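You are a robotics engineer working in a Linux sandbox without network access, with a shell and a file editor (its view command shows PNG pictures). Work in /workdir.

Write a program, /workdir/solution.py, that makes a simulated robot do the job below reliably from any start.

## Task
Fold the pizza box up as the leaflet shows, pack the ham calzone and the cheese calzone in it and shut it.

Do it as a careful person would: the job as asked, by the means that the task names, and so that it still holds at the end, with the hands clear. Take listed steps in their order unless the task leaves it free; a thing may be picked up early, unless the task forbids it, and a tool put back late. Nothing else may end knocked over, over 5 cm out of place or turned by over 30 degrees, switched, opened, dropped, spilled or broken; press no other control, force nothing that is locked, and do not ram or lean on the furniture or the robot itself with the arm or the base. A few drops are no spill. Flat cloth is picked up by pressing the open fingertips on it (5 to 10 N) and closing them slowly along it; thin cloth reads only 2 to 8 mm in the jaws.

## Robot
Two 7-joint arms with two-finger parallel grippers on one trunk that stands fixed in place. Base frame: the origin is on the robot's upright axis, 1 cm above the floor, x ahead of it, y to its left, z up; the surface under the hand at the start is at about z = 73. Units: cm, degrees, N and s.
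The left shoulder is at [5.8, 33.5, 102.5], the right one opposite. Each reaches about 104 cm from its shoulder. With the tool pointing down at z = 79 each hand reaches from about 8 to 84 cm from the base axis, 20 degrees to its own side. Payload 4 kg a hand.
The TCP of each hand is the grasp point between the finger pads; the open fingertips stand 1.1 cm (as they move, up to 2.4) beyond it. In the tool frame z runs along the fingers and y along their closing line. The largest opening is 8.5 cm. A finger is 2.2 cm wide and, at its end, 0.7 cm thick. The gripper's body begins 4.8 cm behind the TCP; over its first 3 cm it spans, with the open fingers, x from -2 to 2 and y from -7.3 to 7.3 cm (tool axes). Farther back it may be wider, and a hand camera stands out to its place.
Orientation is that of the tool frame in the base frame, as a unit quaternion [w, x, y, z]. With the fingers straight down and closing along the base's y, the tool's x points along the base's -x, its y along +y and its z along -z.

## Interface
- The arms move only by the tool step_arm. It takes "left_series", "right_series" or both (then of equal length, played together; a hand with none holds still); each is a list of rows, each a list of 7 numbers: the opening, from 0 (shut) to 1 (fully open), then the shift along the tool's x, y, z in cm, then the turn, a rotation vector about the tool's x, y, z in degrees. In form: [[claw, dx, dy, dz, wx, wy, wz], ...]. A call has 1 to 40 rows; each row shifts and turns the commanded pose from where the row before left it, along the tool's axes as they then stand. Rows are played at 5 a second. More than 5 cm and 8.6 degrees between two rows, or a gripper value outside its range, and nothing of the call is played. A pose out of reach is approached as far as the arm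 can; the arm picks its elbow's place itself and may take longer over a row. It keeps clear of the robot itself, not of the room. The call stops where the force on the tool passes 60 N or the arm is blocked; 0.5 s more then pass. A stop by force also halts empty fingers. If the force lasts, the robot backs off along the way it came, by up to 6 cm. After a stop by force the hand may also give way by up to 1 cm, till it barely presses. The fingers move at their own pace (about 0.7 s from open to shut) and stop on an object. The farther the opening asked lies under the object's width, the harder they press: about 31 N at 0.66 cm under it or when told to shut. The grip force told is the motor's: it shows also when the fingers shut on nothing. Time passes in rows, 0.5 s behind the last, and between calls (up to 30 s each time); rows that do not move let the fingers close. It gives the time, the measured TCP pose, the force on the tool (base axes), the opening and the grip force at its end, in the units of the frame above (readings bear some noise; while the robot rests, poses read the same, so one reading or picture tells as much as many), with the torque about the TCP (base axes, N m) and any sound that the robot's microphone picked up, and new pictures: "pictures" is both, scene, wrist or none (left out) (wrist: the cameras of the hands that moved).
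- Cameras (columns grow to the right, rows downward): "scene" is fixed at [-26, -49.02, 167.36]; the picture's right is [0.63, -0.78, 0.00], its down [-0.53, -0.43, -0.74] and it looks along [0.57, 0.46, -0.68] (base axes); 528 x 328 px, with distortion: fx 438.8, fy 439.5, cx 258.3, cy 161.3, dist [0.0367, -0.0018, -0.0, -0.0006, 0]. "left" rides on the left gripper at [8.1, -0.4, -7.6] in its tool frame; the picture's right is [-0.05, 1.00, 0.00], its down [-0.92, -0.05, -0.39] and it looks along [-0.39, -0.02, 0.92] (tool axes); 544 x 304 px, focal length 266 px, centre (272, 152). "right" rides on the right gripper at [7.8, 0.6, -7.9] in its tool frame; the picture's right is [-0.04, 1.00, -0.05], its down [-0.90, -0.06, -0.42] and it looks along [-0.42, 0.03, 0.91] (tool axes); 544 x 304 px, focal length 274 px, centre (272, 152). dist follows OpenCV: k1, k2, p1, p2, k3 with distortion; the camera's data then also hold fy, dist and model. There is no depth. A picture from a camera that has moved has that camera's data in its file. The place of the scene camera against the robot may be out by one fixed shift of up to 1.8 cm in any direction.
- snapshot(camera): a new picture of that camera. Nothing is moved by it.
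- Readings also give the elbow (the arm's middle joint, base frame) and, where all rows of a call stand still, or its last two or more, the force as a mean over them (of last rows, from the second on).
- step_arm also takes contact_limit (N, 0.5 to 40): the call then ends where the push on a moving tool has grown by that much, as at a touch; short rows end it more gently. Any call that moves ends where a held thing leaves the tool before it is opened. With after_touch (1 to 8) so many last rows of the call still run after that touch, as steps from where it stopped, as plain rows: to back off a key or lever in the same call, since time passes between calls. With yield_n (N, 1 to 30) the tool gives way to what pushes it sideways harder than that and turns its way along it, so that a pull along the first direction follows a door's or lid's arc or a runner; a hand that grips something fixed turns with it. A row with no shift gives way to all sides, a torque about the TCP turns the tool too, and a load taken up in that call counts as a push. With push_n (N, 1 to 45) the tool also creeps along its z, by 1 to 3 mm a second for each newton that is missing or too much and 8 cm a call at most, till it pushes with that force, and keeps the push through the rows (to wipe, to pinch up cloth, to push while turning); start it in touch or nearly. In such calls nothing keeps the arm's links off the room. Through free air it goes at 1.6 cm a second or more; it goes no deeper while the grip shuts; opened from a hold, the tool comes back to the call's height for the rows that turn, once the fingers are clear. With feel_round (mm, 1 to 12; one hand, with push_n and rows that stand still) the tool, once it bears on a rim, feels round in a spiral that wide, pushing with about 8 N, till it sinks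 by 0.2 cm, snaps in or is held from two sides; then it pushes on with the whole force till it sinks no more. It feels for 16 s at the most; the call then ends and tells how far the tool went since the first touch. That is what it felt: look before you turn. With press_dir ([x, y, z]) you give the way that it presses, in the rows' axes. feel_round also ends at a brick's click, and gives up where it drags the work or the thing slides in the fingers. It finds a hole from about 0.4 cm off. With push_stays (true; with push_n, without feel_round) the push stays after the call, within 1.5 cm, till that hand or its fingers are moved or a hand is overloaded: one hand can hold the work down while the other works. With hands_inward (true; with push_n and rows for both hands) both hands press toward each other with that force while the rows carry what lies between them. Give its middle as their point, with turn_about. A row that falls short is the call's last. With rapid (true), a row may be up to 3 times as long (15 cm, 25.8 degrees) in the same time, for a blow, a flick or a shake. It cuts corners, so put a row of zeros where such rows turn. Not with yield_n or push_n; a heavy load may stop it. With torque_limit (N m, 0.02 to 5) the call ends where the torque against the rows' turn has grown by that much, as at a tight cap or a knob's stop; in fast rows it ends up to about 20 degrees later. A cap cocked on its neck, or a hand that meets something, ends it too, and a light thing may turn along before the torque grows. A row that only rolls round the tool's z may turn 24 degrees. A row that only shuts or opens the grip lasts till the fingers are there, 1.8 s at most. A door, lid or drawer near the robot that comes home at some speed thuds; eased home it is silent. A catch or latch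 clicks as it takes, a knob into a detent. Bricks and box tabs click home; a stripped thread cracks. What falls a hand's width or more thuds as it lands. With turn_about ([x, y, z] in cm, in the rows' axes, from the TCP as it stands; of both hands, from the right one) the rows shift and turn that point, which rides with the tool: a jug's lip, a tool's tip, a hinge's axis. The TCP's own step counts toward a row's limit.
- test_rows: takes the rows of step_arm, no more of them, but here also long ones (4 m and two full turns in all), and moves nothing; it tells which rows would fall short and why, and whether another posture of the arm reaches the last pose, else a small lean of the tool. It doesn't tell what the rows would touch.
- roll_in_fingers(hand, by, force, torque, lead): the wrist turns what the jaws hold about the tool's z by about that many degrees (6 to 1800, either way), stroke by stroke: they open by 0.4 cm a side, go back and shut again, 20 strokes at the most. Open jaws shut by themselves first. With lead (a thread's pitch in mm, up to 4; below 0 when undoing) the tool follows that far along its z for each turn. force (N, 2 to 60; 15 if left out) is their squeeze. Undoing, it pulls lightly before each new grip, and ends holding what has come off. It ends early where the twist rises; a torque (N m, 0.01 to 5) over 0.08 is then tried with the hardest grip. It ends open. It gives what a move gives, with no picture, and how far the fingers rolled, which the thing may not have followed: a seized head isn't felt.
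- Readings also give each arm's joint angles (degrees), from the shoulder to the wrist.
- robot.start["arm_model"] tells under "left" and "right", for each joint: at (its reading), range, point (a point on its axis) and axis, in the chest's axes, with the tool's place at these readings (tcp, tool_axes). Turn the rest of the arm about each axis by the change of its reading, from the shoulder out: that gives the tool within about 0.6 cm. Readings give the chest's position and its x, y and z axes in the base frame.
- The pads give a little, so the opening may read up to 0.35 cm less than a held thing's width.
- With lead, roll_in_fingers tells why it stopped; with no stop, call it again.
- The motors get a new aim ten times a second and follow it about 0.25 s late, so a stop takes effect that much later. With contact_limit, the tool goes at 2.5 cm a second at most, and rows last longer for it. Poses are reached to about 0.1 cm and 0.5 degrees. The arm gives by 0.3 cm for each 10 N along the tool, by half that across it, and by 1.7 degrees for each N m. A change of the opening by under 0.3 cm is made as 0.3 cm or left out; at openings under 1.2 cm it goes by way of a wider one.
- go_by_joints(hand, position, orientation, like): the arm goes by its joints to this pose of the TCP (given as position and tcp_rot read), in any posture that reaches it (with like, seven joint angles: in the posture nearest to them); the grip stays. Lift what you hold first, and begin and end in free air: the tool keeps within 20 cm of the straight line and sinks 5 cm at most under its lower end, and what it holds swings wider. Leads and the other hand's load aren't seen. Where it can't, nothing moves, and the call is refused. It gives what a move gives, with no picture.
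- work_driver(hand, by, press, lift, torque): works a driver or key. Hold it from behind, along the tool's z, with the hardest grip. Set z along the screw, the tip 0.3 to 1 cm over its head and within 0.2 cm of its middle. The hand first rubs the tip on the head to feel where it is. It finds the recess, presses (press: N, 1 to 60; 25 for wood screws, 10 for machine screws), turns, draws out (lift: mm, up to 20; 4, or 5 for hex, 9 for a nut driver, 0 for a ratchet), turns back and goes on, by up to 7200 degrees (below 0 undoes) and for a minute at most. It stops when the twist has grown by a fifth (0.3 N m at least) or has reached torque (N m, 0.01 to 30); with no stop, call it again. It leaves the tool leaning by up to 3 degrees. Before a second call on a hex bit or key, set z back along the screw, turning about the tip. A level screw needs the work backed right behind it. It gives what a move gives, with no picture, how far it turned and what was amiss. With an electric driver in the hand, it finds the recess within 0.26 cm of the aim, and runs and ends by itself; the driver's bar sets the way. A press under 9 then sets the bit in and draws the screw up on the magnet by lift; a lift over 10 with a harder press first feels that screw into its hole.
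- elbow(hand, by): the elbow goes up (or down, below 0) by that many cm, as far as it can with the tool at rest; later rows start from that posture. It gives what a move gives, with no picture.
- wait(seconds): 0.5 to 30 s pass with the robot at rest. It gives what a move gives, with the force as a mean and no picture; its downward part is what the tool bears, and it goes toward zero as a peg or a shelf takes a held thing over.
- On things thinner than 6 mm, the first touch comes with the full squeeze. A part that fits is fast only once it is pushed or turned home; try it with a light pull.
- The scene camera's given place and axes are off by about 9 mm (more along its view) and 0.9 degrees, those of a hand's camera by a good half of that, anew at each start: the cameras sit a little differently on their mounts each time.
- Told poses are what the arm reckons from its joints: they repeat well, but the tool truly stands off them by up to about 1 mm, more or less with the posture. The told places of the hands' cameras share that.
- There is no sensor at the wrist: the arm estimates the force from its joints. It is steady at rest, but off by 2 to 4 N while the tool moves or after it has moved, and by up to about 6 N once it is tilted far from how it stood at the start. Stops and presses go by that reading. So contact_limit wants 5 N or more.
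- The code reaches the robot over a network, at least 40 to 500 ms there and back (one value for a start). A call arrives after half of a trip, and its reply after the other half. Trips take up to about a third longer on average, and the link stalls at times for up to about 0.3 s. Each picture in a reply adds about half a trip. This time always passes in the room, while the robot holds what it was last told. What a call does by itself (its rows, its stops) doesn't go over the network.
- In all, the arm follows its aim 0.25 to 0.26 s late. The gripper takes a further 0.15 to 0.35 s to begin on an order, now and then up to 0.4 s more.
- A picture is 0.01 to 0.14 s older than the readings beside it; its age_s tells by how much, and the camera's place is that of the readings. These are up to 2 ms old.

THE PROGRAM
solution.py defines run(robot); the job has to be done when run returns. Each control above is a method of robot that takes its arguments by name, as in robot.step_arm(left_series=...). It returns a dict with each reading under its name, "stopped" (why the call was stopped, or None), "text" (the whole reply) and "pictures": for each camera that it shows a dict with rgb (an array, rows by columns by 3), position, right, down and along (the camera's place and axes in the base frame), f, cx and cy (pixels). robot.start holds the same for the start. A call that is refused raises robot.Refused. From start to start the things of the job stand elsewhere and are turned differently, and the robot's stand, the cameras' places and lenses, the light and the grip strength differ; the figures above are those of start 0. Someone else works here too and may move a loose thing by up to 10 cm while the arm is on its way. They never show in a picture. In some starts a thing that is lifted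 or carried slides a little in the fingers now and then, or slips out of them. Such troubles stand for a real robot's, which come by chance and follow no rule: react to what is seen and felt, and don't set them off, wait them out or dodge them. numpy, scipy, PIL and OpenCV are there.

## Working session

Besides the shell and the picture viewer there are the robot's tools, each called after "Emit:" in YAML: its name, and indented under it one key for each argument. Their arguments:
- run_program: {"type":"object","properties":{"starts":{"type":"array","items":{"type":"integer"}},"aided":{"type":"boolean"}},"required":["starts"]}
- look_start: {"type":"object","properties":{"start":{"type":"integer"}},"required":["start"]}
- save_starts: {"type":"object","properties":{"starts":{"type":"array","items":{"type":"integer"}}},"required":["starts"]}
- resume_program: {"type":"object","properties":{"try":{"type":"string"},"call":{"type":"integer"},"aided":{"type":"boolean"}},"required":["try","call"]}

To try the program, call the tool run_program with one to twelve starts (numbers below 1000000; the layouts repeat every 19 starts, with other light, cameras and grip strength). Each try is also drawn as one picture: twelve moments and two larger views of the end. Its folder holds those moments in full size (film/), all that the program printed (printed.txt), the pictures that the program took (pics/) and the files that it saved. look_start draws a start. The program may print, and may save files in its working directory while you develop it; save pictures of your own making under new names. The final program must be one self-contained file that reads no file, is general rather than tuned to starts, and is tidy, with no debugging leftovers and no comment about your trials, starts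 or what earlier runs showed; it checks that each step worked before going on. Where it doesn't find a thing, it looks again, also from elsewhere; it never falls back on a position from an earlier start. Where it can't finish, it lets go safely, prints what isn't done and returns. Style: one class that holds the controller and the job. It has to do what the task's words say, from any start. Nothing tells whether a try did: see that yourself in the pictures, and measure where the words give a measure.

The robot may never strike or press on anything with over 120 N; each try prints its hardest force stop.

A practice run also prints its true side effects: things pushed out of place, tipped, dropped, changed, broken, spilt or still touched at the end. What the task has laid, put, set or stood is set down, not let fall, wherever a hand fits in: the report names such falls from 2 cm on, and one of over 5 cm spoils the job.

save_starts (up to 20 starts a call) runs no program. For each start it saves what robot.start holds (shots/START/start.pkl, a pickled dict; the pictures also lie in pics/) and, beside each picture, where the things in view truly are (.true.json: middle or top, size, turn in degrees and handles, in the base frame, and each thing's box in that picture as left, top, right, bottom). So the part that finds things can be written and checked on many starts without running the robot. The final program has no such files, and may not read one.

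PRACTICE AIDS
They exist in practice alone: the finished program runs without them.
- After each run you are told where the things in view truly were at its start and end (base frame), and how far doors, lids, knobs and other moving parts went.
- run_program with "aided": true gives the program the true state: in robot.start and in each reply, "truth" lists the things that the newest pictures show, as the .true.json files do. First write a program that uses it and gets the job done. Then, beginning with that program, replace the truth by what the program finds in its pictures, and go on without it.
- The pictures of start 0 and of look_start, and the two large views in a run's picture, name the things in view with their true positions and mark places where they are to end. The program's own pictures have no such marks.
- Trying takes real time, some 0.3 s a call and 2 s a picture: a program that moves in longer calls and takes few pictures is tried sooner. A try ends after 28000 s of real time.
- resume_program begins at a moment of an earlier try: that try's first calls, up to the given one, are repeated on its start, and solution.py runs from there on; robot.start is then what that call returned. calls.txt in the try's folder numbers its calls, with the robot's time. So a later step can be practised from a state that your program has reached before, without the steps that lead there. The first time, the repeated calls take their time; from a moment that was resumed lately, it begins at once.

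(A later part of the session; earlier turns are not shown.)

```bash
cd /workdir && wc src/*.py && cat src/00_head.py src/10_init.py && cat dev/x1.py
```

```text
  114   755  5139 src/00_head.py
   17   124  1117 src/10_init.py
  294  2024 17337 src/20_motion.py
  147  1046  8706 src/30_box.py
  252  2087 16020 src/40_fold.py
  217  1564 13252 src/50_see.py
  105   860  7191 src/60_room.py
  266  1610 14543 src/70_job.py
 1412 10070 83305 total
"""Folds a pizza box from its blank, packs two calzones in it and shuts it.

One hand pins the card to the table while the other raises a panel by its edge and
bends it well past upright, so that it stays up after springing back.

Units are cm, degrees and N. The box frame has its origin on the table under the middle
of the box's floor, y toward the lid, x to the right and z up.
"""
from contextlib import suppress
from functools import partial
from itertools import product
from types import SimpleNamespace

import cv2
import numpy as np
from scipy.ndimage import gaussian_filter, grey_erosion
from scipy.optimize import least_squares
from scipy.spatial.transform import Rotation

X, Y, Z = np.eye(3)
HANDS = ("left", "right")
OTHER = {"left": "right", "right": "left"}

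# The arms: link lengths, joint senses and the joint angles that a plan may use.
UPPER_ARM, FOREARM, WRIST_TO_TCP = 42.08, 31.43, 30.95
JOINT_SENSE = {"left": np.array([-1, 1, 1, 1, 1, 1, 1]), "right": np.array([1, 1, -1, 1, -1, 1, -1])}
JOINT_LIMIT = np.array([160, 118, 160, 139, 160, 110, 163])
ARM_STIFFNESS = 15
AWKWARD = 7
SWIVELS = np.array([-45, -30, -15, 0, 15, 30, 45])

# The gripper: its stroke, the end face of the shut fingers and balls (x, y, z, radius) that cover it.
JAW_STROKE, FINGER_WIDTH, FINGER_THICKNESS, TIP = 8.5, 2.2, 0.68, 2.4
HAND_BALLS = np.array([
    (0, 0, 1.3, 1.3), (0, 0, -1, 1.7), (0, 1.5, -3.5, 2), (0, -1.5, -3.5, 2), (0, 4.1, -7, 2.4), (0, -4.1, -7, 2.4),
    (0, 0, -8, 3.8), (0, 0, -11.5, 4), (0, 0, -16, 4.6), (0, 0, -21, 4.6), (8, 0, -9, 2.7), (-4, 0, -11, 2.5),
    (5.5, 2.5, -15.5, 2.7), (5.5, -2.5, -15.5, 2.7), (0, 0, -26, 4.7), (0, 0, -31, 5.2)])
RADII = np.r_[HAND_BALLS[:, 3], 4.5, 4.5, 4.5, 4.8, 6, 5.3, 5.3, 5.5]
WRIST_BALL = 14

# The blank: half the floor's width, panel lengths and where the lid's creases lie.
CARD = 0.3
HALF, WALL, WALL_TOP, INNER_WALL = 7.65, 4.3, 0.7, 4.0
EAR_CREASE, FRONT_EAR, BACK_EAR = 7.33, 5.4, 4.86
LID_HALF, LID_END, WING, FLAP = 7.2, 26.26, 3.4, 3.4
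LID = LID_END - HALF - WALL

# The creases in the leaflet's order: the angle at which each comes to rest, and the least that will do.
STAGES = [{"side-1": (94, 85), "side1": (94, 85)},
          {"ear-1-1": (82, 68), "ear1-1": (82, 68), "ear-11": (82, 68), "ear11": (82, 68)},
          {"inner": (86, 65)}, {"front": (45, 30)}, {"top": (93, 75)},
          {"wing-1": (88, 83), "wing1": (88, 83), "flap": (57, 42)}, {"back": (22, 12)}, {"lid": (23, 10)}]
RESTS = {name: rest for stage in STAGES for name, (rest, _) in stage.items()}
FOLLOWERS = {"side-1": {"ear-1-1": -43, "ear-11": -43}, "side1": {"ear1-1": -43, "ear11": -43}, "inner": {"top": 10},
             "top": {"side-1": 90, "side1": 90, "ear-1-1": 90, "ear1-1": 90, "front": 89, "inner": 86}, "lid": {"back": 46}}
OUTCOMES = {"top": {"front": range(35, 75, 5), "top": (10, 35)}, "lid": {"back": range(10, 65, 4), "lid": range(0, 40, 6)},
            "shut": {"back": range(35, 91, 5), "lid": range(20, 80, 5)}}
TRAY_STEPS, LID_STEPS = list(RESTS)[:9], list(RESTS)[9:] + ["shut"]

# The other things: heights that the arms keep above, a calzone's outline and changes of colour that mark edges.
STOVE_HEIGHT, POT_HEIGHT, LEAFLET_HEIGHT, LEAFLET_LEAN, BOARD, CALZONE_HEIGHT = 23, 43, 27, 15, 1.0, 2.5
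CALZONE = np.c_[[0, 2.5, 4.7, 5.1, 4.7, 3.6, 1.95, 0, -1.95, -3.6, -4.7, -5.1, -4.7, -2.5, 0],
                [-2.35, -2.3, -2.05, -1.5, 0, 1.2, 2.05, 2.35, 2.05, 1.2, 0, -1.5, -2.05, -2.3, -2.35], np.zeros(15)]
BERTHS = np.array([(-2.9, 0.4, CARD), (2.9, 0.4, CARD)])
BRIGHTER, WARMER = np.array([0.2, 0.4, 0.4]), np.array([1.0, 0, -1])


def cos(angle):
    return np.cos(np.radians(angle))


def sin(angle):
    return np.sin(np.radians(angle))


def norm(vectors):
    return np.linalg.norm(vectors, axis=-1)


def unit(vectors):
    return vectors / np.maximum(norm(vectors), 1e-9)[..., None]


def turn(axis, angles):
    """Rotation matrices about an axis."""
    vectors = np.radians(angles)[..., None] * np.asarray(axis, float)
    return Rotation.from_rotvec(vectors.reshape(-1, 3)).as_matrix().reshape(vectors.shape + (3,))


def attitude(heading, lean=0, toward=0):
    """Tool axes with the fingers down, the camera on the side of `heading` and the wrist leaning `toward`."""
    return turn([-sin(toward), cos(toward), 0], lean) @ turn(Z, heading) @ np.diag([1.0, -1, -1])


def attitudes(headings, towards, leans=(14, 28)):
    """Choices of tool axes, upright or leaning, each with a cost."""
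    return [(attitude(heading, lean, toward), lean / 14) for heading in headings
            for lean, toward in [(0, 0), *product(leans, towards)]]


def face_normal(outline):
    return unit(np.cross(outline, np.roll(outline, -1, 0)).sum(0))


def along_line(corners, spacing):
    """Evenly spaced points on a chain of straight lines."""
    corners = np.asarray(corners, float)
    parts = [np.linspace(a, b, int(norm(b - a) / spacing) + 1, endpoint=False) for a, b in zip(corners, corners[1:])]
    return np.vstack(parts + [corners[-1:]])


class PizzaBoxPacker:
    """The controller and the job. A step that cannot be done raises RuntimeError."""


    def __init__(self, robot):
        self.robot, self.reading = robot, robot.start
        chest = np.array(robot.start["chest position"])
        self.shoulder = {"left": chest + (6, 33, 0), "right": chest + (6, -33, 0)}
        self.aim = {hand: self.pose(hand) for hand in HANDS}
        self.opening = {hand: min(robot.start[hand + "_width"], JAW_STROKE) for hand in HANDS}
        self.pinning, self.gripping, self.relief, self.clicks = None, None, Z * 3, 0
        self.cameras, self.mounts = {}, {camera: np.zeros(6) for camera in ("scene", *HANDS)}
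        for hand, (place, axes) in self.aim.items():
            picture = robot.start["pictures"][hand]
            self.cameras[hand] = (picture["position"] - place) @ axes, unit(picture["along"] @ axes + 0.7 * Z)
        self.table, self.table_middle, self.table_edges, self.obstacles, self.patches = 74.0, None, None, {}, []
        self.box, self.folds = np.zeros(3), dict.fromkeys(RESTS, 0.0)
        points, _, out, _ = self.rims(self.folds)
        self.cut = np.isinf(self.first_hit(self.panels(self.folds).values(), Z * 99, points + 0.05 * out))


class Exp(Shadow):
    def crease_top(self):
        hand, axes = yield self.plan_front(HALF + WALL + WALL_TOP + INNER_WALL)
        at, _ = self.at_crease((0, -HALF), -Y, axes)
        self.glide(hand, [at(10, 6), at(10, 0.8)])
        self.glide(hand, [at(9.6, -0.1)], pace=0.4)
        radius = self.bear_on_edge(hand, at, 7.9, -0.1, force=18)
        for a in (15, 20, 30):
            self.glide(hand, [at(radius * cos(a), radius * sin(a))], pace=0.4)
        at, behind = self.at_crease((0, -HALF - WALL), -Y, axes)
        self.glide(hand, [at(4, 3.2), at(5.2, 2.2), at(5.2, 0.6)], pace=0.6)
        self.follow_holder()
        self.glide(hand, [at(4, 0.5), *(behind(a, 3.7) for a in np.linspace(45, 90, 4))], pace=0.6)
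        self.glide(hand, [*(behind(a, 3.7) for a in np.linspace(90, 170, 7))], pace=0.6, rest=10)
        self.glide(hand, [*(behind(a, 4) for a in (150, 120, 90, 70)), at(2.5, 7)], pace=0.8)

    def raise_front(self):
        spots = [(x, y, CARD, abs(x) / 8) for x, y in ((0, 3.5), (3, 3), (-3, 3), (0, 1))]
        return self.raise_panel("front", (0,-HALF), -Y, WALL, 85, spots)

    def roll(self):
        keys = ((-13, 9), (-5.8, 12.4)), ((-12.5, 2.2), (-5.3, 5.8)), ((-7.7, 3.2), (-3.8, 6)), ((-8, 1.5), (-6.7, 1.5))
        pins = self.pin_choices([(x, y, CARD, abs(x) / 8) for x, y in ((0, 4.5), (3, 4), (-3, 4), (0, 2.5))], [self.folds])
        strokes = [([self.astride(*key, axes) for key in keys], cost, axes)
                   for heading in (0, 180) for axes, cost in attitudes([heading], [heading], (12, 24))]
        hand, axes = yield self.plan_pair(strokes, pins)
        self.set_jaws(hand, 8)
        self.glide(hand, [self.astride(*keys[1], axes)], pace=2)
        for tips in (((-7.8, 3.2), (-1.5, 6.6)), ((-7.8, 3.2), (-3.8, 6)), ((-7.8, 2.7), (-3.7, 3.8)), 
                     ((-7.9, 2.1), (-4.1, 2.2)), ((-8, 1.3), (-4.7, 1.3)),((-8, 0.7), (-5.4, 0.7))):
            any(self.glide(hand, [self.astride(*tips, axes)], pace=0.4) for _ in range(3))
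        self.gripping=hand
        self.set_jaws(hand,0)
        for k in range(6):
            for tilt in (-8,10):
                w=self.reading[hand+'_width']
                self.glide(hand,[self.jaws((2*axes[0,0],-7.8+w/2+min(tilt,0)*0.03,0.9+abs(axes[2,0])*1.1),turn(X,tilt)@axes,w)[:2]],pace=0.3,rest=1)
            if self.reading[hand+'_width']<1.25: break
        self.glide(hand,[self.jaws((2*axes[0,0],-7.3,0.9+abs(axes[2,0])*1.1),axes,1)[:2]],pace=0.3,rest=1)
        self.set_jaws(hand,1.3); self.set_jaws(hand,0)

def main(robot):
    s=Exp(robot)
    s.robot.loud=True
    s.perform(s.roll()); s.mark('roll')
```

```bash
cd /workdir && cat src/40_fold.py
```

```text
    # ---- Folding: each step yields its plan, and goes on once the hands have taken their places ----

    def plan_stroke(self, points, choices, spots, support, **after):
        """Plans a stroke through box points. The `support` point has to lie on the table."""
        strokes = [([self.finger(point, axes) for point in points], cost, axes)
                   for axes, cost in choices if self.on_table(self.to_base(support))]
        return self.plan_pair(strokes, self.pin_choices(spots, [self.folds, self.folds | after]))

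    def at_crease(self, crease, out, axes):
        """Two ways to name a pose of the finger's leading rim: by distance and height, or behind a tilted panel."""
        axes = turn(np.cross(out, Z), 2) @ axes

        def at(far, high):
            return self.finger(np.r_[crease, high] + out * far, axes, -out)

        def behind(angle, radius):
            return at(radius * cos(angle) + CARD / 2 * sin(angle), radius * sin(angle) + CARD / 2 * (1 - cos(angle)))

        return at, behind

    def bear_on_edge(self, hand, at, far, high, force=20):
        """Pushes an edge toward its crease until it bears with this force. Returns the distance aimed at."""
        out = at(1, 0)[0] - at(0, 0)[0]
        for _ in range(4):
            self.glide(hand, [at(far, high)], pace=0.4, rest=1)
            far += self.follow_holder() @ -out
            missing = force - self.force(hand) @ out
            if missing < 3:
                return far
            far -= min(missing / ARM_STIFFNESS, 0.7)
        raise RuntimeError("the finger finds no hold on the card's edge")

    def raise_panel(self, name, crease, out, length, peak, spots):
        """Lifts a flat panel by friction on its edge, then bends it over to `peak` degrees."""
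        keys = [np.r_[crease, high] + out * far for far, high in ((length + 2, 8), (length + 2, 0), (-2, 1.5))]
        heading = np.degrees(np.arctan2(out[1], out[0]))
        choices = attitudes((heading, heading + 180), (heading - 90, heading + 90))
        hand, axes = yield self.plan_stroke(keys, choices, spots, np.r_[crease, 0] + out, **{name: 80})
        at, behind = self.at_crease(crease, out, axes)
        self.glide(hand, [at(length + 1, 6.5), at(length + 1, 0.8)])
        angle = max(self.folds[name], 0)
        high = max(length * sin(angle) - 0.7, -0.05)
        for top in (40, 60):
            if angle < top - 25:
                self.glide(hand, [at(length + 0.6, 0.8), at(length + 0.6, high)], pace=0.6)
                radius = np.hypot(self.bear_on_edge(hand, at, length * cos(angle) - 1.1, high), high)
                self.glide(hand, [at(radius * cos(a), radius * sin(a) + min(a, 20) / 50)
                                  for a in np.linspace(angle + 10, top, top // 10)], pace=0.5)
                self.glide(hand, [at(length * cos(top - 15), length * top / 66), at(length + 0.5, length * top / 110)], pace=0.6)
        self.glide(hand, [at(length + 0.4, 0.6), at(length * 0.85, 0.6),
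                          *(behind(a, length - 0.9) for a in np.linspace(45, peak, 9))], pace=0.6, rest=10)
        self.glide(hand, [*(behind(a, length - 0.6) for a in np.linspace(peak, 70, 5)), at(length * 0.5, 7)], pace=0.9)

    def raise_side(self, sx):
        spots = [(-sx * x, y, CARD, abs(y) / 4) for x, y in ((4.5, 0), (4.5, 3.5), (4.5, -3.5), (2.5, 0))]
        return self.raise_panel(f"side{sx}", (sx * HALF, 0), sx * X, WALL, 185, spots)

    def raise_wing(self, sx):
        spots = [(-sx * x, 20 + y, CARD, abs(y) / 4) for x, y in ((4, 0), (4, 3), (4, -3.5), (2.5, 0))]
        return self.raise_panel(f"wing{sx}", (sx * LID_HALF, 20), sx * X, WING, 168, spots)

    def raise_flap(self):
        spots = [(x, 15, CARD, abs(x) / 4) for x in (-3, -1.5, 0, 1.5, 3)]
        return self.raise_panel("flap", (0, LID_END), Y, FLAP, 112, spots)

    def turn_ear(self, sx, sy):
        """Sweeps an ear round the end of its side wall into the box."""
        keys = np.array([(12, 6.5, 8), (12, 6.5, 1.2), (8, 10.5, 1.2), (5, 5, 1.2)]) * (sx, sy, 1)
        spots = [(-sx * x, -sy * y, CARD, 0) for x, y in ((4.5, 0), (4, 4), (0, 4), (4, -3), (-3, 4))]
        hand, axes = yield self.plan_stroke(keys, attitudes(range(0, 360, 90), range(0, 360, 90), [14]), spots, (0, 0, 0))

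        def behind(angle, high=1.2, gap=0.0):
            along, facing = np.array([-sx * sin(angle), sy * cos(angle), 0]), np.array([sx * cos(angle), sy * sin(angle), 0])
            gap += CARD / 2 + abs(facing @ axes)[:2] @ (FINGER_WIDTH / 2, FINGER_THICKNESS) + 3 * max(facing @ axes[:, 2], 0)
            return self.jaws((sx * 7.75, sy * EAR_CREASE, high) + 3.2 * along + gap * facing, axes, 0)

        self.glide(hand, [behind(-60, 6.5, 1.5), behind(-60, gap=1.5)], pace=2)
        self.glide(hand, [behind(angle) for angle in np.linspace(-60, 155, 15)], pace=0.8, rest=6)
        self.glide(hand, [*(behind(angle) for angle in np.linspace(155, 80, 5)), behind(80, 7)], pace=1.2)

    def plan_front(self, far):
        keys = [(0, -far - 2, 8), (0, -far - 2, 0), (0, -9.5, 4)]
        spots = [(x, y, CARD, abs(x) / 8) for x, y in ((0, 3.5), (3, 3), (-3, 3), (0, 1))]
        return self.plan_stroke(keys, attitudes((90, 270), (0, 180)), spots, (0, 3.5 - far, 0))

    def crease_inner_wall(self):
        """Breaks the inner wall's crease while the front lies flat on the table."""
        hand, axes = yield self.plan_front(HALF + WALL + WALL_TOP + INNER_WALL)
        at, behind = self.at_crease((0, -HALF - WALL - WALL_TOP), -Y, axes)
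        self.glide(hand, [at(5, 6), at(5, 0.5)])
        self.glide(hand, [at(4.8, -0.35), at(3.4, -0.35)], pace=0.4, rest=1)
        self.glide(hand, [at(3.3, 1.3)], pace=0.4)
        far = self.bear_on_edge(hand, at, 2.1, 1.3, force=23)
        self.glide(hand, [at(far - 0.5, 2.0), at(far - 0.7, 3.0)], pace=0.3)
        self.glide(hand, [at(4.3, 2.2), at(4.3, 0.6)], pace=0.8)
        self.follow_holder()
        self.glide(hand, [at(3, 0.6), *(behind(a, 3.2) for a in np.linspace(45, 185, 9))], pace=0.6, rest=8)
        self.glide(hand, [*(behind(a, 3.4) for a in (150, 120, 90, 70)), at(2.5, 7)], pace=0.8)

    def raise_front(self):
        hand, axes = yield self.plan_front(HALF + WALL + WALL_TOP)
        at, behind = self.at_crease((0, -HALF), -Y, axes)
        self.glide(hand, [at(6.8, 6), at(6.4, 0.8)], pace=1.5)
        self.glide(hand, [at(5.75, -0.05)], pace=0.4)
        radius = self.bear_on_edge(hand, at, 4.0, -0.05, force=16)
        self.glide(hand, [behind(a, radius) for a in range(10, 51, 10)], pace=0.35)
        self.glide(hand, [behind(a, 4) for a in (60, 70, 80, 90)], pace=0.4, rest=5)
        self.glide(hand, [behind(70, 4.3), behind(50, 4.3), at(5.4, 3.5), at(5.4, 9)], pace=0.9)

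    def follow_holder(self):
        """The pinned box goes along where the holding hand gives way."""
        place, axes = self.pose(self.pinning)
        shift = (place - self.aim[self.pinning][0]) * (1, 1, 0)
        self.box, self.aim[self.pinning] = self.box + shift, (place, axes)
        return shift

    def astride(self, outer, inner, axes):
        """The pose and opening that put the two fingertips on these (y, z) points, a little toward the camera's side."""
        span, (y, z) = np.subtract(inner, outer), np.add(inner, outer) / 2
        middle = 2 * axes[0, 0], y, z + abs(axes[2, 0]) * FINGER_WIDTH / 2
        return self.jaws(middle, turn(X, np.degrees(np.arctan2(span[1], span[0]))) @ axes, norm(span))

    def roll_inner_wall(self):
        """Rolls the inner wall over the ears between the jaws; the other hand then presses the tabs home."""
        keys = ((-13, 9), (-5.8, 12.4)), ((-13, 2.8), (-5.8, 6.2)), ((-8.3, 4.2), (-4.6, 6.4)), ((-8, 1.9), (-6.7, 1.9))
        pins = self.pin_choices([(x, y, CARD, abs(x) / 8) for x, y in ((0, 3.5), (3, 3), (-3, 3), (0, 1.5))], [self.folds])
        presses = {sx: self.pin_choices([(-5 * sx, -7.2, 5, 0)], [self.after("top")]) for sx in (-1, 1)}
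        strokes = [([self.astride(*key, axes) for key in keys], cost, axes)
                   for heading in (0, 180) for axes, cost in attitudes([heading], [heading], (12, 24))]
        plans = []
        for hand, (poses, cost, axes) in product(HANDS, strokes):
            press = self.plan_pair([(poses[-1:], cost, axes)], presses[round(axes[0, 0])], [hand])
            plans.append(self.plan_pair([(poses, cost, axes)] if press.cost < np.inf else [], pins, [hand]))
            plans[-1].cost = max(plans[-1].cost, press.cost) - 1
        hand, axes = yield min(plans, key=lambda plan: plan.cost)
        self.set_jaws(hand, 8)
        self.glide(hand, [self.astride(*keys[1], axes)], pace=2)
        for tips in (((-8.3, 4.2), (-2.5, 7)), keys[2], ((-8.3, 4), (-5, 5.4)), ((-8.4, 3.6), (-5.1, 4.6)),
                     ((-8.5, 3.3), (-5.4, 3.3)), ((-8.3, 2.4), (-6.0, 2.4)), keys[-1]):
            any(self.glide(hand, [self.astride(*tips, axes)], pace=0.4) for _ in range(3))
        self.seat_tabs(hand, presses[round(axes[0, 0])])

    def seat_tabs(self, hand, pins):
        """Pinches the doubled front wall, and presses on its top with the other hand until the tabs click."""
        self.gripping, self.clicks, presser = hand, 0, OTHER[hand]
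        self.set_jaws(hand, 0)
        self.unpin()
        self.rise(presser)
        press = self.pick_pin(pins, self.postures(presser, *pins), self.balls_now(hand)[None])
        if not press:
            raise RuntimeError("the hand finds no room to press the tabs home")
        place, axes = press.pose
        self.travel(presser, (place - 3 * axes[:, 2], axes), press.swivel, press.balls)
        self.pin(presser, press.pose, force=44)
        self.set_jaws(hand, 1.6)
        self.set_jaws(hand, 0)
        self.let_go()
        self.unpin()
        self.glide(presser, [(place - 5 * axes[:, 2] + 2 * unit(place - self.pose(hand)[0]), axes)])
        if not self.clicks:
            raise RuntimeError("the tabs did not click home")

    @staticmethod
    def on_lid(back, lid, far, deep):
        """The box point that lies `far` along the lid and `deep` on its inner side, for these fold angles."""
        return (0, HALF, CARD / 2) + turn(X, back) @ (Y * WALL + turn(X, lid) @ (0, far, deep))

    def crease_back(self):
        """Takes a wing in the jaws and swings the lid and the back wall up as one piece."""
        def holding(sx, axes, angle, back_off=0.0):
            axes = turn(X, min(angle, 40)) @ axes
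            point = self.on_lid(angle, 0, 6.7, 1.2) + X * sx * (LID_HALF + 0.05) - axes[:, 2] * back_off
            return self.jaws(point, axes, 0)[:2]

        strokes = [([holding(sx, attitude(heading, lean, 90), *key) for key in ((0, 7), (0,), (55,), (30, 6))],
                    0, (sx, attitude(heading, lean, 90))) for sx, heading, lean in product((-1, 1), (90, 270), (10, 20))]
        spots = [(x, y, CARD, 0) for x, y in product((-3.5, 0, 3.5), (-2.5, 1))]
        hand, (sx, axes) = yield self.plan_pair(strokes, self.pin_choices(spots, [self.folds | {"back": 90}]))
        self.set_jaws(hand, 2.5)
        self.glide(hand, [holding(sx, axes, 0, 6), holding(sx, axes, 0)], pace=1.5)
        self.gripping = hand
        self.set_jaws(hand, 0)
        self.glide(hand, [holding(sx, axes, angle) for angle in np.linspace(0, 55, 12)], rest=5)
        self.glide(hand, [holding(sx, axes, angle) for angle in np.linspace(55, 27, 6)])
        self.let_go()
        self.glide(hand, [holding(sx, axes, 27, 7)])

    def raise_back(self):
        """Pushes the lid from behind until the back wall stands and the lid's own crease is broken."""
        def behind(axes, angle, under, off=0.0):
            point = self.on_lid(min(angle, 90), max(angle - 90, 0), LID - under * (angle > 90), -CARD / 2)
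            return self.finger(point + Y * off - Z * under * (angle <= 90), axes, -Y)

        keys = (20, -8, 3), (20, 3.5, 3), (90, 2), (140, 2)
        strokes = [([behind(axes, *key) for key in keys], cost, axes) for axes, cost in attitudes((90, 270), (0, 180))]
        spots = [(x, -7.3, WALL + CARD, abs(x) / 8) for x in (-3, 0, 3)]
        hand, axes = yield self.plan_pair(strokes, self.pin_choices(spots, [self.folds | {"back": 90, "lid": 50}]))
        self.glide(hand, [behind(axes, *keys[1])])
        self.glide(hand, [behind(axes, a, np.interp(a, (20, 60), (3.5, 2))) for a in range(20, 141, 5)], pace=1, rest=10)
        self.glide(hand, [*(behind(axes, a, 2) for a in range(130, 50, -10)), behind(axes, 55, -6)], pace=1.5)

    def shut_lid(self):
        """Leads the lid down by its flap and tucks that in, while the other hand backs the box."""
        def on_flap(axes, back, lid, flap, far, rim, shift=(0, 0, 0)):
            spot = far * np.array([cos(flap), sin(flap)]) + CARD / 2 * np.array([sin(flap), -cos(flap)])
            return self.finger(self.on_lid(back, lid, LID + spot[0], spot[1]) + shift, axes, rim * Y)

        back, lid, flap = (self.folds[name] for name in ("back", "lid", "flap"))
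        lead = [(back, lid, flap, 2.3, -1, (0, 2, 5)), (back, lid, flap, 2.3, -1, (0, 2, -0.5)), (58, 28, flap, 2.4, -1),
                (72, 34, flap, 2.6, -1), (86, 39, flap, 1.2, 1), (90, 50, flap + 3, 2.2, 1)]
        tuck = [(90, *angles, 2, 1, (0, ahead, 0)) for *angles, ahead in
                ((50, flap + 3, -0.4), (56, 72, -0.1), (63, 86, 0.1), (72, 104, 0.2), (81, 100, 0.2))]
        at_edge = not self.on_table(self.to_base(self.panels(self.folds)["floor"]), 2.5).all()
        strokes = [([on_flap(axes, *key) for key in (lead[0], lead[-1], tuck[-1])], cost + AWKWARD * at_edge, axes)
                   for axes, cost in attitudes((90, 270), (0, 180))]
        stops = [([self.finger((0, HALF + CARD / 2 - 0.4, 3.4), turn(X, -3) @ axes, -Y)], cost / 2, None)
                 for axes, cost in attitudes((90, 270), range(0, 181, 45))]
        plan = self.plan_pair(strokes, self.stacked(stops), alone=1)
        backing, plan.pin = getattr(plan, "pin", None), None
        hand, axes = yield plan
        backer, (stop, stop_axes), rear = OTHER[hand], backing.pose, turn(Z, self.box[2]) @ Y
        self.glide(hand, [on_flap(axes, *key) for key in lead], pace=0.6)
        self.folds = self.folds | {"back": 90, "lid": 50}
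        if not self.try_travel(backer, (stop + 2 * rear + Z * 8, stop_axes), backing.swivel):
            self.glide(hand, [on_flap(axes, *key) for key in lead[::-1]], pace=0.6)
            raise RuntimeError("the hand finds no way behind the box")
        self.glide(backer, [(stop + 2 * rear, stop_axes), (stop, stop_axes)], pace=0.8)
        self.glide(hand, [on_flap(axes, *key) for key in tuck], pace=0.4, rest=5)
        self.glide(hand, [(self.aim[hand][0] - 2 * rear, self.aim[hand][1])], pace=0.05)
        self.glide(hand, [self.finger((0, y, 9), axes, Y) for y in (-8.5, -3.8)], pace=0.8)
        self.glide(hand, [self.finger((0, -3.8, WALL + CARD + 0.1), axes, Y)], pace=0.4, rest=5)
        self.glide(backer, [(stop + 2 * rear, stop_axes)], pace=0.8)

    def slide_box(self, way):
        """Takes a side wall in the jaws and slides the box over the table through a chain of poses."""
        def holding(sx, axes):
            place, axes = self.finger((sx * (HALF + 0.15), 0, 1.2), axes)
            place, axes = self.to_box(place), turn(Z, -self.box[2]) @ axes
            poses = list(zip(self.spread(way, place[None])[:, 0], turn(Z, way[:, 2]) @ axes))
            return [(poses[0][0] + Z * 7, poses[0][1]), *poses, (poses[-1][0] + Z * 7, poses[-1][1])]

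        strokes = [(holding(sx, axes), cost, (sx, axes)) for sx in (-1, 1) if self.folds[f"side{sx}"] > 70
                   for axes, cost in attitudes((90, 270), (90, 270), [20])]
        hand, grip = yield self.plan_solo(strokes)
        way[0] = self.box
        poses = holding(*grip)
        self.set_jaws(hand, 2.5)
        self.glide(hand, poses[:2], pace=1.5)
        self.gripping = hand
        self.set_jaws(hand, 0)
        self.glide(hand, poses[2:-1], pace=0.8, rest=2)
        self.box = way[-1]
```

```bash
cd /workdir && cat src/20_motion.py
```

```text
    # ---- Moving the hands ----

    def pose(self, hand):
        w, x, y, z = self.reading[hand + "_tcp_rot"]
        return np.array(self.reading[hand + "_position"], float), Rotation.from_quat([x, y, z, w]).as_matrix()

    def force(self, hand):
        return np.array(self.reading[hand + "_wrist_force"], float)

    def rows(self, hand, poses, pace):
        """Rows that lead in straight lines through poses (place, axes and maybe opening), at most `pace` cm each."""
        rows = []
        for goal, goal_axes, *opening in poses:
            (place, axes), width = self.aim[hand], self.opening[hand]
            widen = opening[0] - width if opening else 0
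            spin = Rotation.from_matrix(axes.T @ goal_axes).as_rotvec(degrees=True)
            count = int(np.ceil(max(1, norm(goal - place) / pace, abs(widen) / pace, norm(spin) / 8)))
            for step in range(count):
                shift = (axes @ turn(spin, step / count)).T @ (goal - place)
                claw = np.clip((width + widen * (step + 1) / count) / JAW_STROKE, 0, 1)
                rows.append([claw, *(shift / count), *(spin / count)])
            self.aim[hand], self.opening[hand] = (goal, goal_axes), width + widen
        return np.array(rows).tolist()

    def glide(self, hand, poses=(), pace=3.0, rest=0, **options):
        """Moves through the poses and rests for some rows. Returns False where a touch or a slip ended the move."""
        if len(poses):
            balls = self.balls_along(hand, poses)
            for gaps in self.gap(balls, self.balls_now(OTHER[hand]), RADII), self.room_gap(balls):
                if gaps.min() < min(gaps[0] - 0.3, -0.7):
                    raise RuntimeError(f"the {hand} arm has no room for its move")
        rows = self.rows(hand, poses, pace)
        return self.play({hand: rows + self.rows(hand, [self.aim[hand]] * rest, pace)}, **options)

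    def play(self, rows, **options):
        for first in range(0, max(map(len, rows.values())), 40):
            series = {hand + "_series": rows[hand][first:first + 40] for hand in rows}
            self.reading = self.robot.step_arm(**series, **options)
            self.clicks += (self.reading.get("heard") or "").count("click")
            stop = self.reading["stopped"] or next((key for key in self.reading if "out of reach" in key), None)
            if stop:
                self.aim = {each: self.pose(each) for each in HANDS}
                if "as much as was asked" in stop or "left the tool" in stop or "blocked" in stop and "push_n" in options:
                    return False
                raise RuntimeError(stop)
        return True

    def set_jaws(self, hand, width):
        if abs(width - self.opening[hand]) > 0.05:
            self.opening[hand] = float(np.clip(width, 0, JAW_STROKE))
            self.glide(hand, rest=2)

    def pin(self, hand, pose, force=38):
        """Comes down on the card at this pose and keeps pressing it straight on the table."""
        place, axes = pose
        press = dict(push_stays=True, press_dir=(axes.T @ -Z).tolist())
        self.glide(hand, [(place + Z * 0.8, axes)])
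        for _ in range(6):
            sideways, bearing = self.force(hand) * (1, 1, 0), self.force(hand)[2]
            if norm(sideways) < 6 and bearing > 0.9 * force:
                break
            eased = [(self.aim[hand][0] + sideways / ARM_STIFFNESS, axes)] if bearing > 10 else []
            if not self.glide(hand, eased, pace=0.4, rest=2 if eased else 6, push_n=force, **press):
                force *= 0.75
        self.relief = (place - self.aim[hand][0]) * (1, 1, 0) + Z * force / ARM_STIFFNESS
        self.aim[hand] = self.pose(hand)
        self.pinning = hand
        if self.force(hand)[2] < force / 2:
            raise RuntimeError("the holding hand does not bear on the box")

    def unpin(self):
        """Takes the holding hand's push back the way it was built up, so that the box is not dragged."""
        hand, self.pinning = self.pinning, None
        if hand:
            place, axes = self.aim[hand] = self.pose(hand)
            self.glide(hand, [(place + self.relief, axes), (place + self.relief + Z, axes)], pace=0.8)
            self.aim[hand] = self.pose(hand)

    def rise(self, hand, height=8):
        """Lifts the fingertips to this height over the table, straight up or along the tool, as there is more room."""
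        place, axes = self.pose(hand)
        missing = self.table + height - (place + TIP * axes[:, 2])[2]
        if missing > 1.2:
            ways = [[(place + way * missing * part, axes) for part in (0.5, 1)] for way in (Z, axes[:, 2] / axes[2, 2])]
            balls = np.array([self.balls_along(hand, way)[1:] for way in ways])
            gaps = np.minimum(self.gap(balls, self.balls_now(OTHER[hand]), RADII), self.room_gap(balls))
            best = np.minimum(gaps.min(1), 1.5).argmax()
            self.stand_aside(OTHER[hand], balls[best], 0)
            self.glide(hand, ways[best][-1:])

    def let_go(self):
        """Opens the jaws a little from what they hold; a calzone is first set down."""
        hand = self.gripping
        if hand:
            place, axes = self.pose(hand)
            drop = (place + TIP * axes[:, 2])[2] - self.table - BOARD
            if self.opening[hand] > 3 and self.reading[hand + "_finger_force"] > 1 and drop > 1.5:
                self.glide(hand, [(place - Z * drop, axes)], pace=0.5, contact_limit=5)
            self.gripping = None
            self.set_jaws(hand, max(self.reading[hand + "_width"] + 0.9, 2.5))

    def free_hands(self):
        """Takes both hands off the work, the higher one first."""
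        self.unpin()
        self.let_go()
        for hand in sorted(HANDS, key=lambda each: -self.pose(each)[0][2]):
            self.rise(hand)
            self.set_jaws(hand, 0)

    # ---- The arms' postures and what they may hit ----

    def solve_arm(self, hand, places, axes, swivels):
        """Joint angles and elbows for tool poses, with the elbow swung to the left by `swivels`."""
        shoulder = self.shoulder[hand]
        reach = places - WRIST_TO_TCP * axes[..., 2] - shoulder
        span, ahead = norm(reach)[..., None], unit(reach)
        up = unit(Z - ahead * ahead[..., 2:])
        foot = np.minimum((UPPER_ARM ** 2 - FOREARM ** 2 + span ** 2) / (2 * span), UPPER_ARM - 1e-3)
        aside = up * cos(swivels)[..., None] + np.cross(up, ahead) * sin(swivels)[..., None]
        upper = foot * ahead + np.sqrt(UPPER_ARM ** 2 - foot ** 2) * aside
        u, f = unit(upper), unit(reach - upper)
        hinge = unit(np.cross(u, f))
        wrist = np.stack([np.cross(hinge, f), hinge, f], -2) @ axes
        joints = np.degrees(np.stack([
            np.arctan2(u[..., 1], u[..., 0]), np.arccos(u[..., 2]),
            np.arctan2(hinge[..., 2], -np.cross(hinge, u)[..., 2]), np.arccos(np.clip((u * f).sum(-1), -1, 1)),
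            np.arctan2(wrist[..., 1, 2], wrist[..., 0, 2]), np.arccos(np.clip(wrist[..., 2, 2], -1, 1)),
            np.arctan2(-wrist[..., 2, 1], wrist[..., 2, 0])], -1))
        flipped = joints * [1, 1, 1, 1, 1, -1, 1] + [0, 0, 0, 0, 180, 0, 180]
        joints = np.where(abs(joints[..., 4:5]) > 100, flipped, joints)
        return (joints * JOINT_SENSE[hand] + 180) % 360 - 180, shoulder + upper

    def place_arm(self, hand, joints):
        """Tool poses and elbows for joint angles."""
        q = np.moveaxis(joints * JOINT_SENSE[hand], -1, 0)
        upper = turn(Z, q[0]) @ turn(Y, q[1]) @ turn(Z, q[2])
        fore = upper @ turn(Y, q[3])
        axes = fore @ turn(Z, q[4]) @ turn(Y, q[5]) @ turn(Z, q[6] + 180)
        elbows = self.shoulder[hand] + UPPER_ARM * upper[..., 2]
        return elbows + FOREARM * fore[..., 2] + WRIST_TO_TCP * axes[..., 2], axes, elbows

    def posture(self, hand):
        """The model's joint angles and swivel that match the readings."""
        swivels = np.arange(-100.0, 101)
        joints, elbows = self.solve_arm(hand, *self.pose(hand), swivels)
        best = norm(elbows - self.reading[hand + "_elbow"]).argmin()
        read = np.array(self.reading[hand + "_joint angles"])
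        twins = np.array([joints[best], joints[best] * [1, 1, 1, 1, 1, -1, 1] + [0, 0, 0, 0, 180, 0, 180]])
        offsets = (twins - read + 180) % 360 - 180
        return read + offsets[norm(offsets).argmin()], swivels[best]

    def balls(self, hand, places, axes, elbows):
        """Centres of the balls that cover the hand and the arm."""
        gripper = places[..., None, :] + HAND_BALLS[:, :3] @ np.swapaxes(axes, -1, -2)
        wrists, elbows = (places - WRIST_TO_TCP * axes[..., 2])[..., None, :], elbows[..., None, :]
        fore = wrists + (elbows - wrists) * np.linspace(0.2, 1, 5)[:, None]
        upper = elbows + (self.shoulder[hand] - elbows) * np.linspace(0.2, 0.6, 3)[:, None]
        return np.concatenate([np.broadcast_to(gripper, fore.shape[:-2] + gripper.shape[-2:]), fore, upper], -2)

    def balls_now(self, hand):
        return self.balls(hand, *self.pose(hand), np.array(self.reading[hand + "_elbow"]))

    def follow(self, hand, places, axes, swivels):
        """Joint angles and elbows along strokes (..., key poses, ...): the elbow swings so that the joints move least."""
        keys = []
        for pose in zip(np.moveaxis(places, -2, 0), np.moveaxis(axes, -3, 0)):
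            if keys:
                joints, nudged = (self.solve_arm(hand, *pose, swivels + nudge)[0] for nudge in (0, 1))
                slope, change = (np.array([nudged - joints, joints - keys[-1][0]]) + 90) % 180 - 90
                swivels = swivels - np.clip((slope * change).sum(-1) / (slope ** 2).sum(-1), -30, 30)
            keys.append(self.solve_arm(hand, *pose, swivels))
        return [np.stack(part, -2) for part in zip(*keys)]

    def balls_along(self, hand, poses):
        places, axes = (np.array([pose[part] for pose in (self.pose(hand), *poses)]) for part in (0, 1))
        return self.balls(hand, places, axes, self.follow(hand, places, axes, self.posture(hand)[1])[1])

    @staticmethod
    def gap(balls, others, other_radii, first=0):
        """Least distance from each set of an arm's balls (from the `first` on) to some other balls."""
        radii, balls = RADII[first:balls.shape[-2]], balls[..., first:, :]
        squares = (balls ** 2).sum(-1)[..., None] + (others ** 2).sum(-1) - 2 * balls @ others.T
        return ((np.sqrt(np.maximum(squares, 0)) - other_radii).min(-1, initial=99) - radii).min(-1)

    def distance(self, points, kind=""):
        """How far each point is from the nearest obstacle of a kind; obstacles are bounded by planes."""
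        gaps = np.full(points.shape[:-1], 99.0)
        for name, planes in self.obstacles.items():
            if kind in name:
                gaps = np.minimum(gaps, (points @ planes[:, :3].T - planes[:, 3]).max(-1))
        return gaps

    def room_gap(self, balls):
        """Least distance from each set of an arm's balls to the room. Only the fingers may come near the table."""
        return np.minimum((self.distance(balls) - RADII).min(-1), (balls[..., 2] - self.table - RADII)[..., 4:].min(-1))

    def postures(self, hand, places, axes, costs):
        """The usable postures for candidate strokes (n, key poses, ...), cheapest first."""
        index, swivels = np.repeat(np.arange(len(places)), len(SWIVELS)), np.tile(SWIVELS, len(places))
        joints, elbows = self.follow(hand, places[index], axes[index], swivels)
        slack = np.minimum((JOINT_LIMIT - abs(joints)).min((1, 2)), joints[..., 3].min(1) - 24)
        keep = (slack > 0) & (abs(np.diff(joints, axis=1)) < 90).all((1, 2))
        index, swivels, joints, elbows, slack = index[keep], swivels[keep], joints[keep], elbows[keep], slack[keep]
        balls = self.balls(hand, places[index], axes[index], elbows)
        gaps = self.room_gap(balls).min(1)
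        costs = (np.asarray(costs)[index] + (swivels / 45) ** 2 + np.maximum(0, 1 - slack / 15)
                 + np.maximum(0, 2 - gaps / 2) + np.maximum(0, 2 - abs(joints[..., 5]).min(1) / 10)
                 + abs(joints[:, 0] - self.reading[hand + "_joint angles"]).max(1) / 150)
        order = [i for i in costs.argsort() if gaps[i] > 0.5]
        return SimpleNamespace(index=index[order], swivels=swivels[order], balls=balls[order], costs=costs[order])

    def routes(self, hand, pose, swivel):
        """Yields chains of joint angles that lead to a pose without touching anything, shortest first."""
        start, start_swivel = self.posture(hand)
        goal = self.solve_arm(hand, *pose, np.array(swivel))[0]
        others, card = self.balls_now(OTHER[hand]), self.to_base(self.card_points(self.folds))

        def gaps(joints):
            balls = self.balls(hand, *self.place_arm(hand, joints))
            return np.stack([self.room_gap(balls) - 1.5, self.gap(balls, others, RADII) - 1.5,
                             self.gap(balls, card, 1.0), balls[..., 0, 2] - self.table - 5,
                             (JOINT_LIMIT + 5 - abs(joints)).min(-1), joints[..., 3] - 15], -1)

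        def lifted(joints, end, end_swivel):
            place, axes = end
            home = unit((self.shoulder[hand] - place) * (1, 1, 0))
            shifts = np.array([Z * rise + home * back for rise, back in product((0, 5, 12, 20), (0, 7, 16))])
            vias = self.solve_arm(hand, place + shifts, axes, np.array(end_swivel))[0]
            return np.vstack([joints, vias[1:]])

        def clear(a, b):
            key = a.tobytes() + b.tobytes()
            if key not in known:
                known[key] = (gaps(np.linspace(a, b, int(abs(b - a).max() / 2) + 3)) > least).all()
            return known[key]

        known, (at_start, at_goal) = {}, gaps(np.array([start, goal]))
        least = np.minimum(np.minimum(at_start, np.maximum(at_goal, -1.2)) - 0.3, 0)
        chains = []
        for out, back in product(lifted(start, self.pose(hand), start_swivel), lifted(goal, pose, swivel)):
            for middle in (out, np.r_[out[:6], back[6]], np.r_[back[:6], out[6]]):
                chain = np.array([start, out, middle, back, goal])
                chains.append(chain[np.r_[True, np.diff(chain, axis=0).any(1)]])
        chains.sort(key=lambda chain: (abs(np.diff(chain, axis=0)).max(1) + 20).sum())
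        return (chain[1:] for chain in chains if all(map(clear, chain, chain[1:])))

    def try_travel(self, hand, pose, swivel):
        """Takes the hand through free air to a pose. Returns whether there was a way."""
        chain = next(self.routes(hand, pose, swivel), None)
        for joints in () if chain is None else chain:
            self.swing(hand, joints)
        return chain is not None

    def swing(self, hand, joints):
        """Goes straight to these joint angles, or else leads the tool along the same way by rows."""
        places, turns, _ = self.place_arm(hand, np.linspace(self.posture(hand)[0], joints, 9)[1:])
        try:
            self.reading = self.robot.go_by_joints(
                hand=hand, position=places[-1].tolist(), like=joints.tolist(),
                orientation=np.roll(Rotation.from_matrix(turns[-1]).as_quat(), 1).tolist())
        except self.robot.Refused:
            self.glide(hand, list(zip(places, turns)))
        self.aim[hand] = places[-1], turns[-1]
        if self.reading["stopped"]:
            self.aim = {each: self.pose(each) for each in HANDS}
            raise RuntimeError(f"the {hand} arm was stopped on its way")

    def stand_aside(self, hand, keep_clear, margin):
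        """Parks the hand well away from the other arm's postures in `keep_clear` if it is within `margin` of them."""
        others, radii = keep_clear.reshape(-1, 3), np.tile(RADII, len(keep_clear))
        if hand in (self.pinning, self.gripping) or self.gap(self.balls_now(hand), others, radii) > margin:
            return
        place, axes = self.pose(hand)
        heading = np.degrees(np.arctan2(axes[1, 0], axes[0, 0]))
        spots = [(self.shoulder[hand] * (1, 1, 0) + (x, y, self.table + z), attitude(angle)) for x, y, z, angle in
                 product(range(16, 60, 8), range(-32, 33, 8), (14, 24, 34, 44), (heading, -60, 0, 60))]
        places, turns = (np.array(part)[:, None] for part in zip(*spots))
        found = self.postures(hand, places, turns, norm(places[:, 0] - place) / 15)
        gaps = np.minimum(self.gap(found.balls[:, 0], others, radii),
                          self.gap(found.balls[:, 0], self.balls_now(OTHER[hand]), RADII) + 1)
        costs = found.costs + np.maximum(12 - gaps, 0) * (margin + 2) / 8
        for i in [i for i in costs.argsort() if gaps[i] > 3][:25]:
            if self.try_travel(hand, spots[found.index[i]], found.swivels[i]):
                return
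        raise RuntimeError(f"the {hand} hand finds no room to stand aside")

    def travel(self, hand, pose, swivel, stroke_balls):
        """Takes the hand to the pose where a stroke begins; the other hand makes way unless it holds the box."""
        self.stand_aside(OTHER[hand], stroke_balls, 1.5)
        if not self.try_travel(hand, pose, swivel):
            self.stand_aside(OTHER[hand], np.vstack([stroke_balls, [self.balls_now(hand)]]), 9)
            if not self.try_travel(hand, pose, swivel):
                raise RuntimeError(f"the {hand} hand finds no free way")
```

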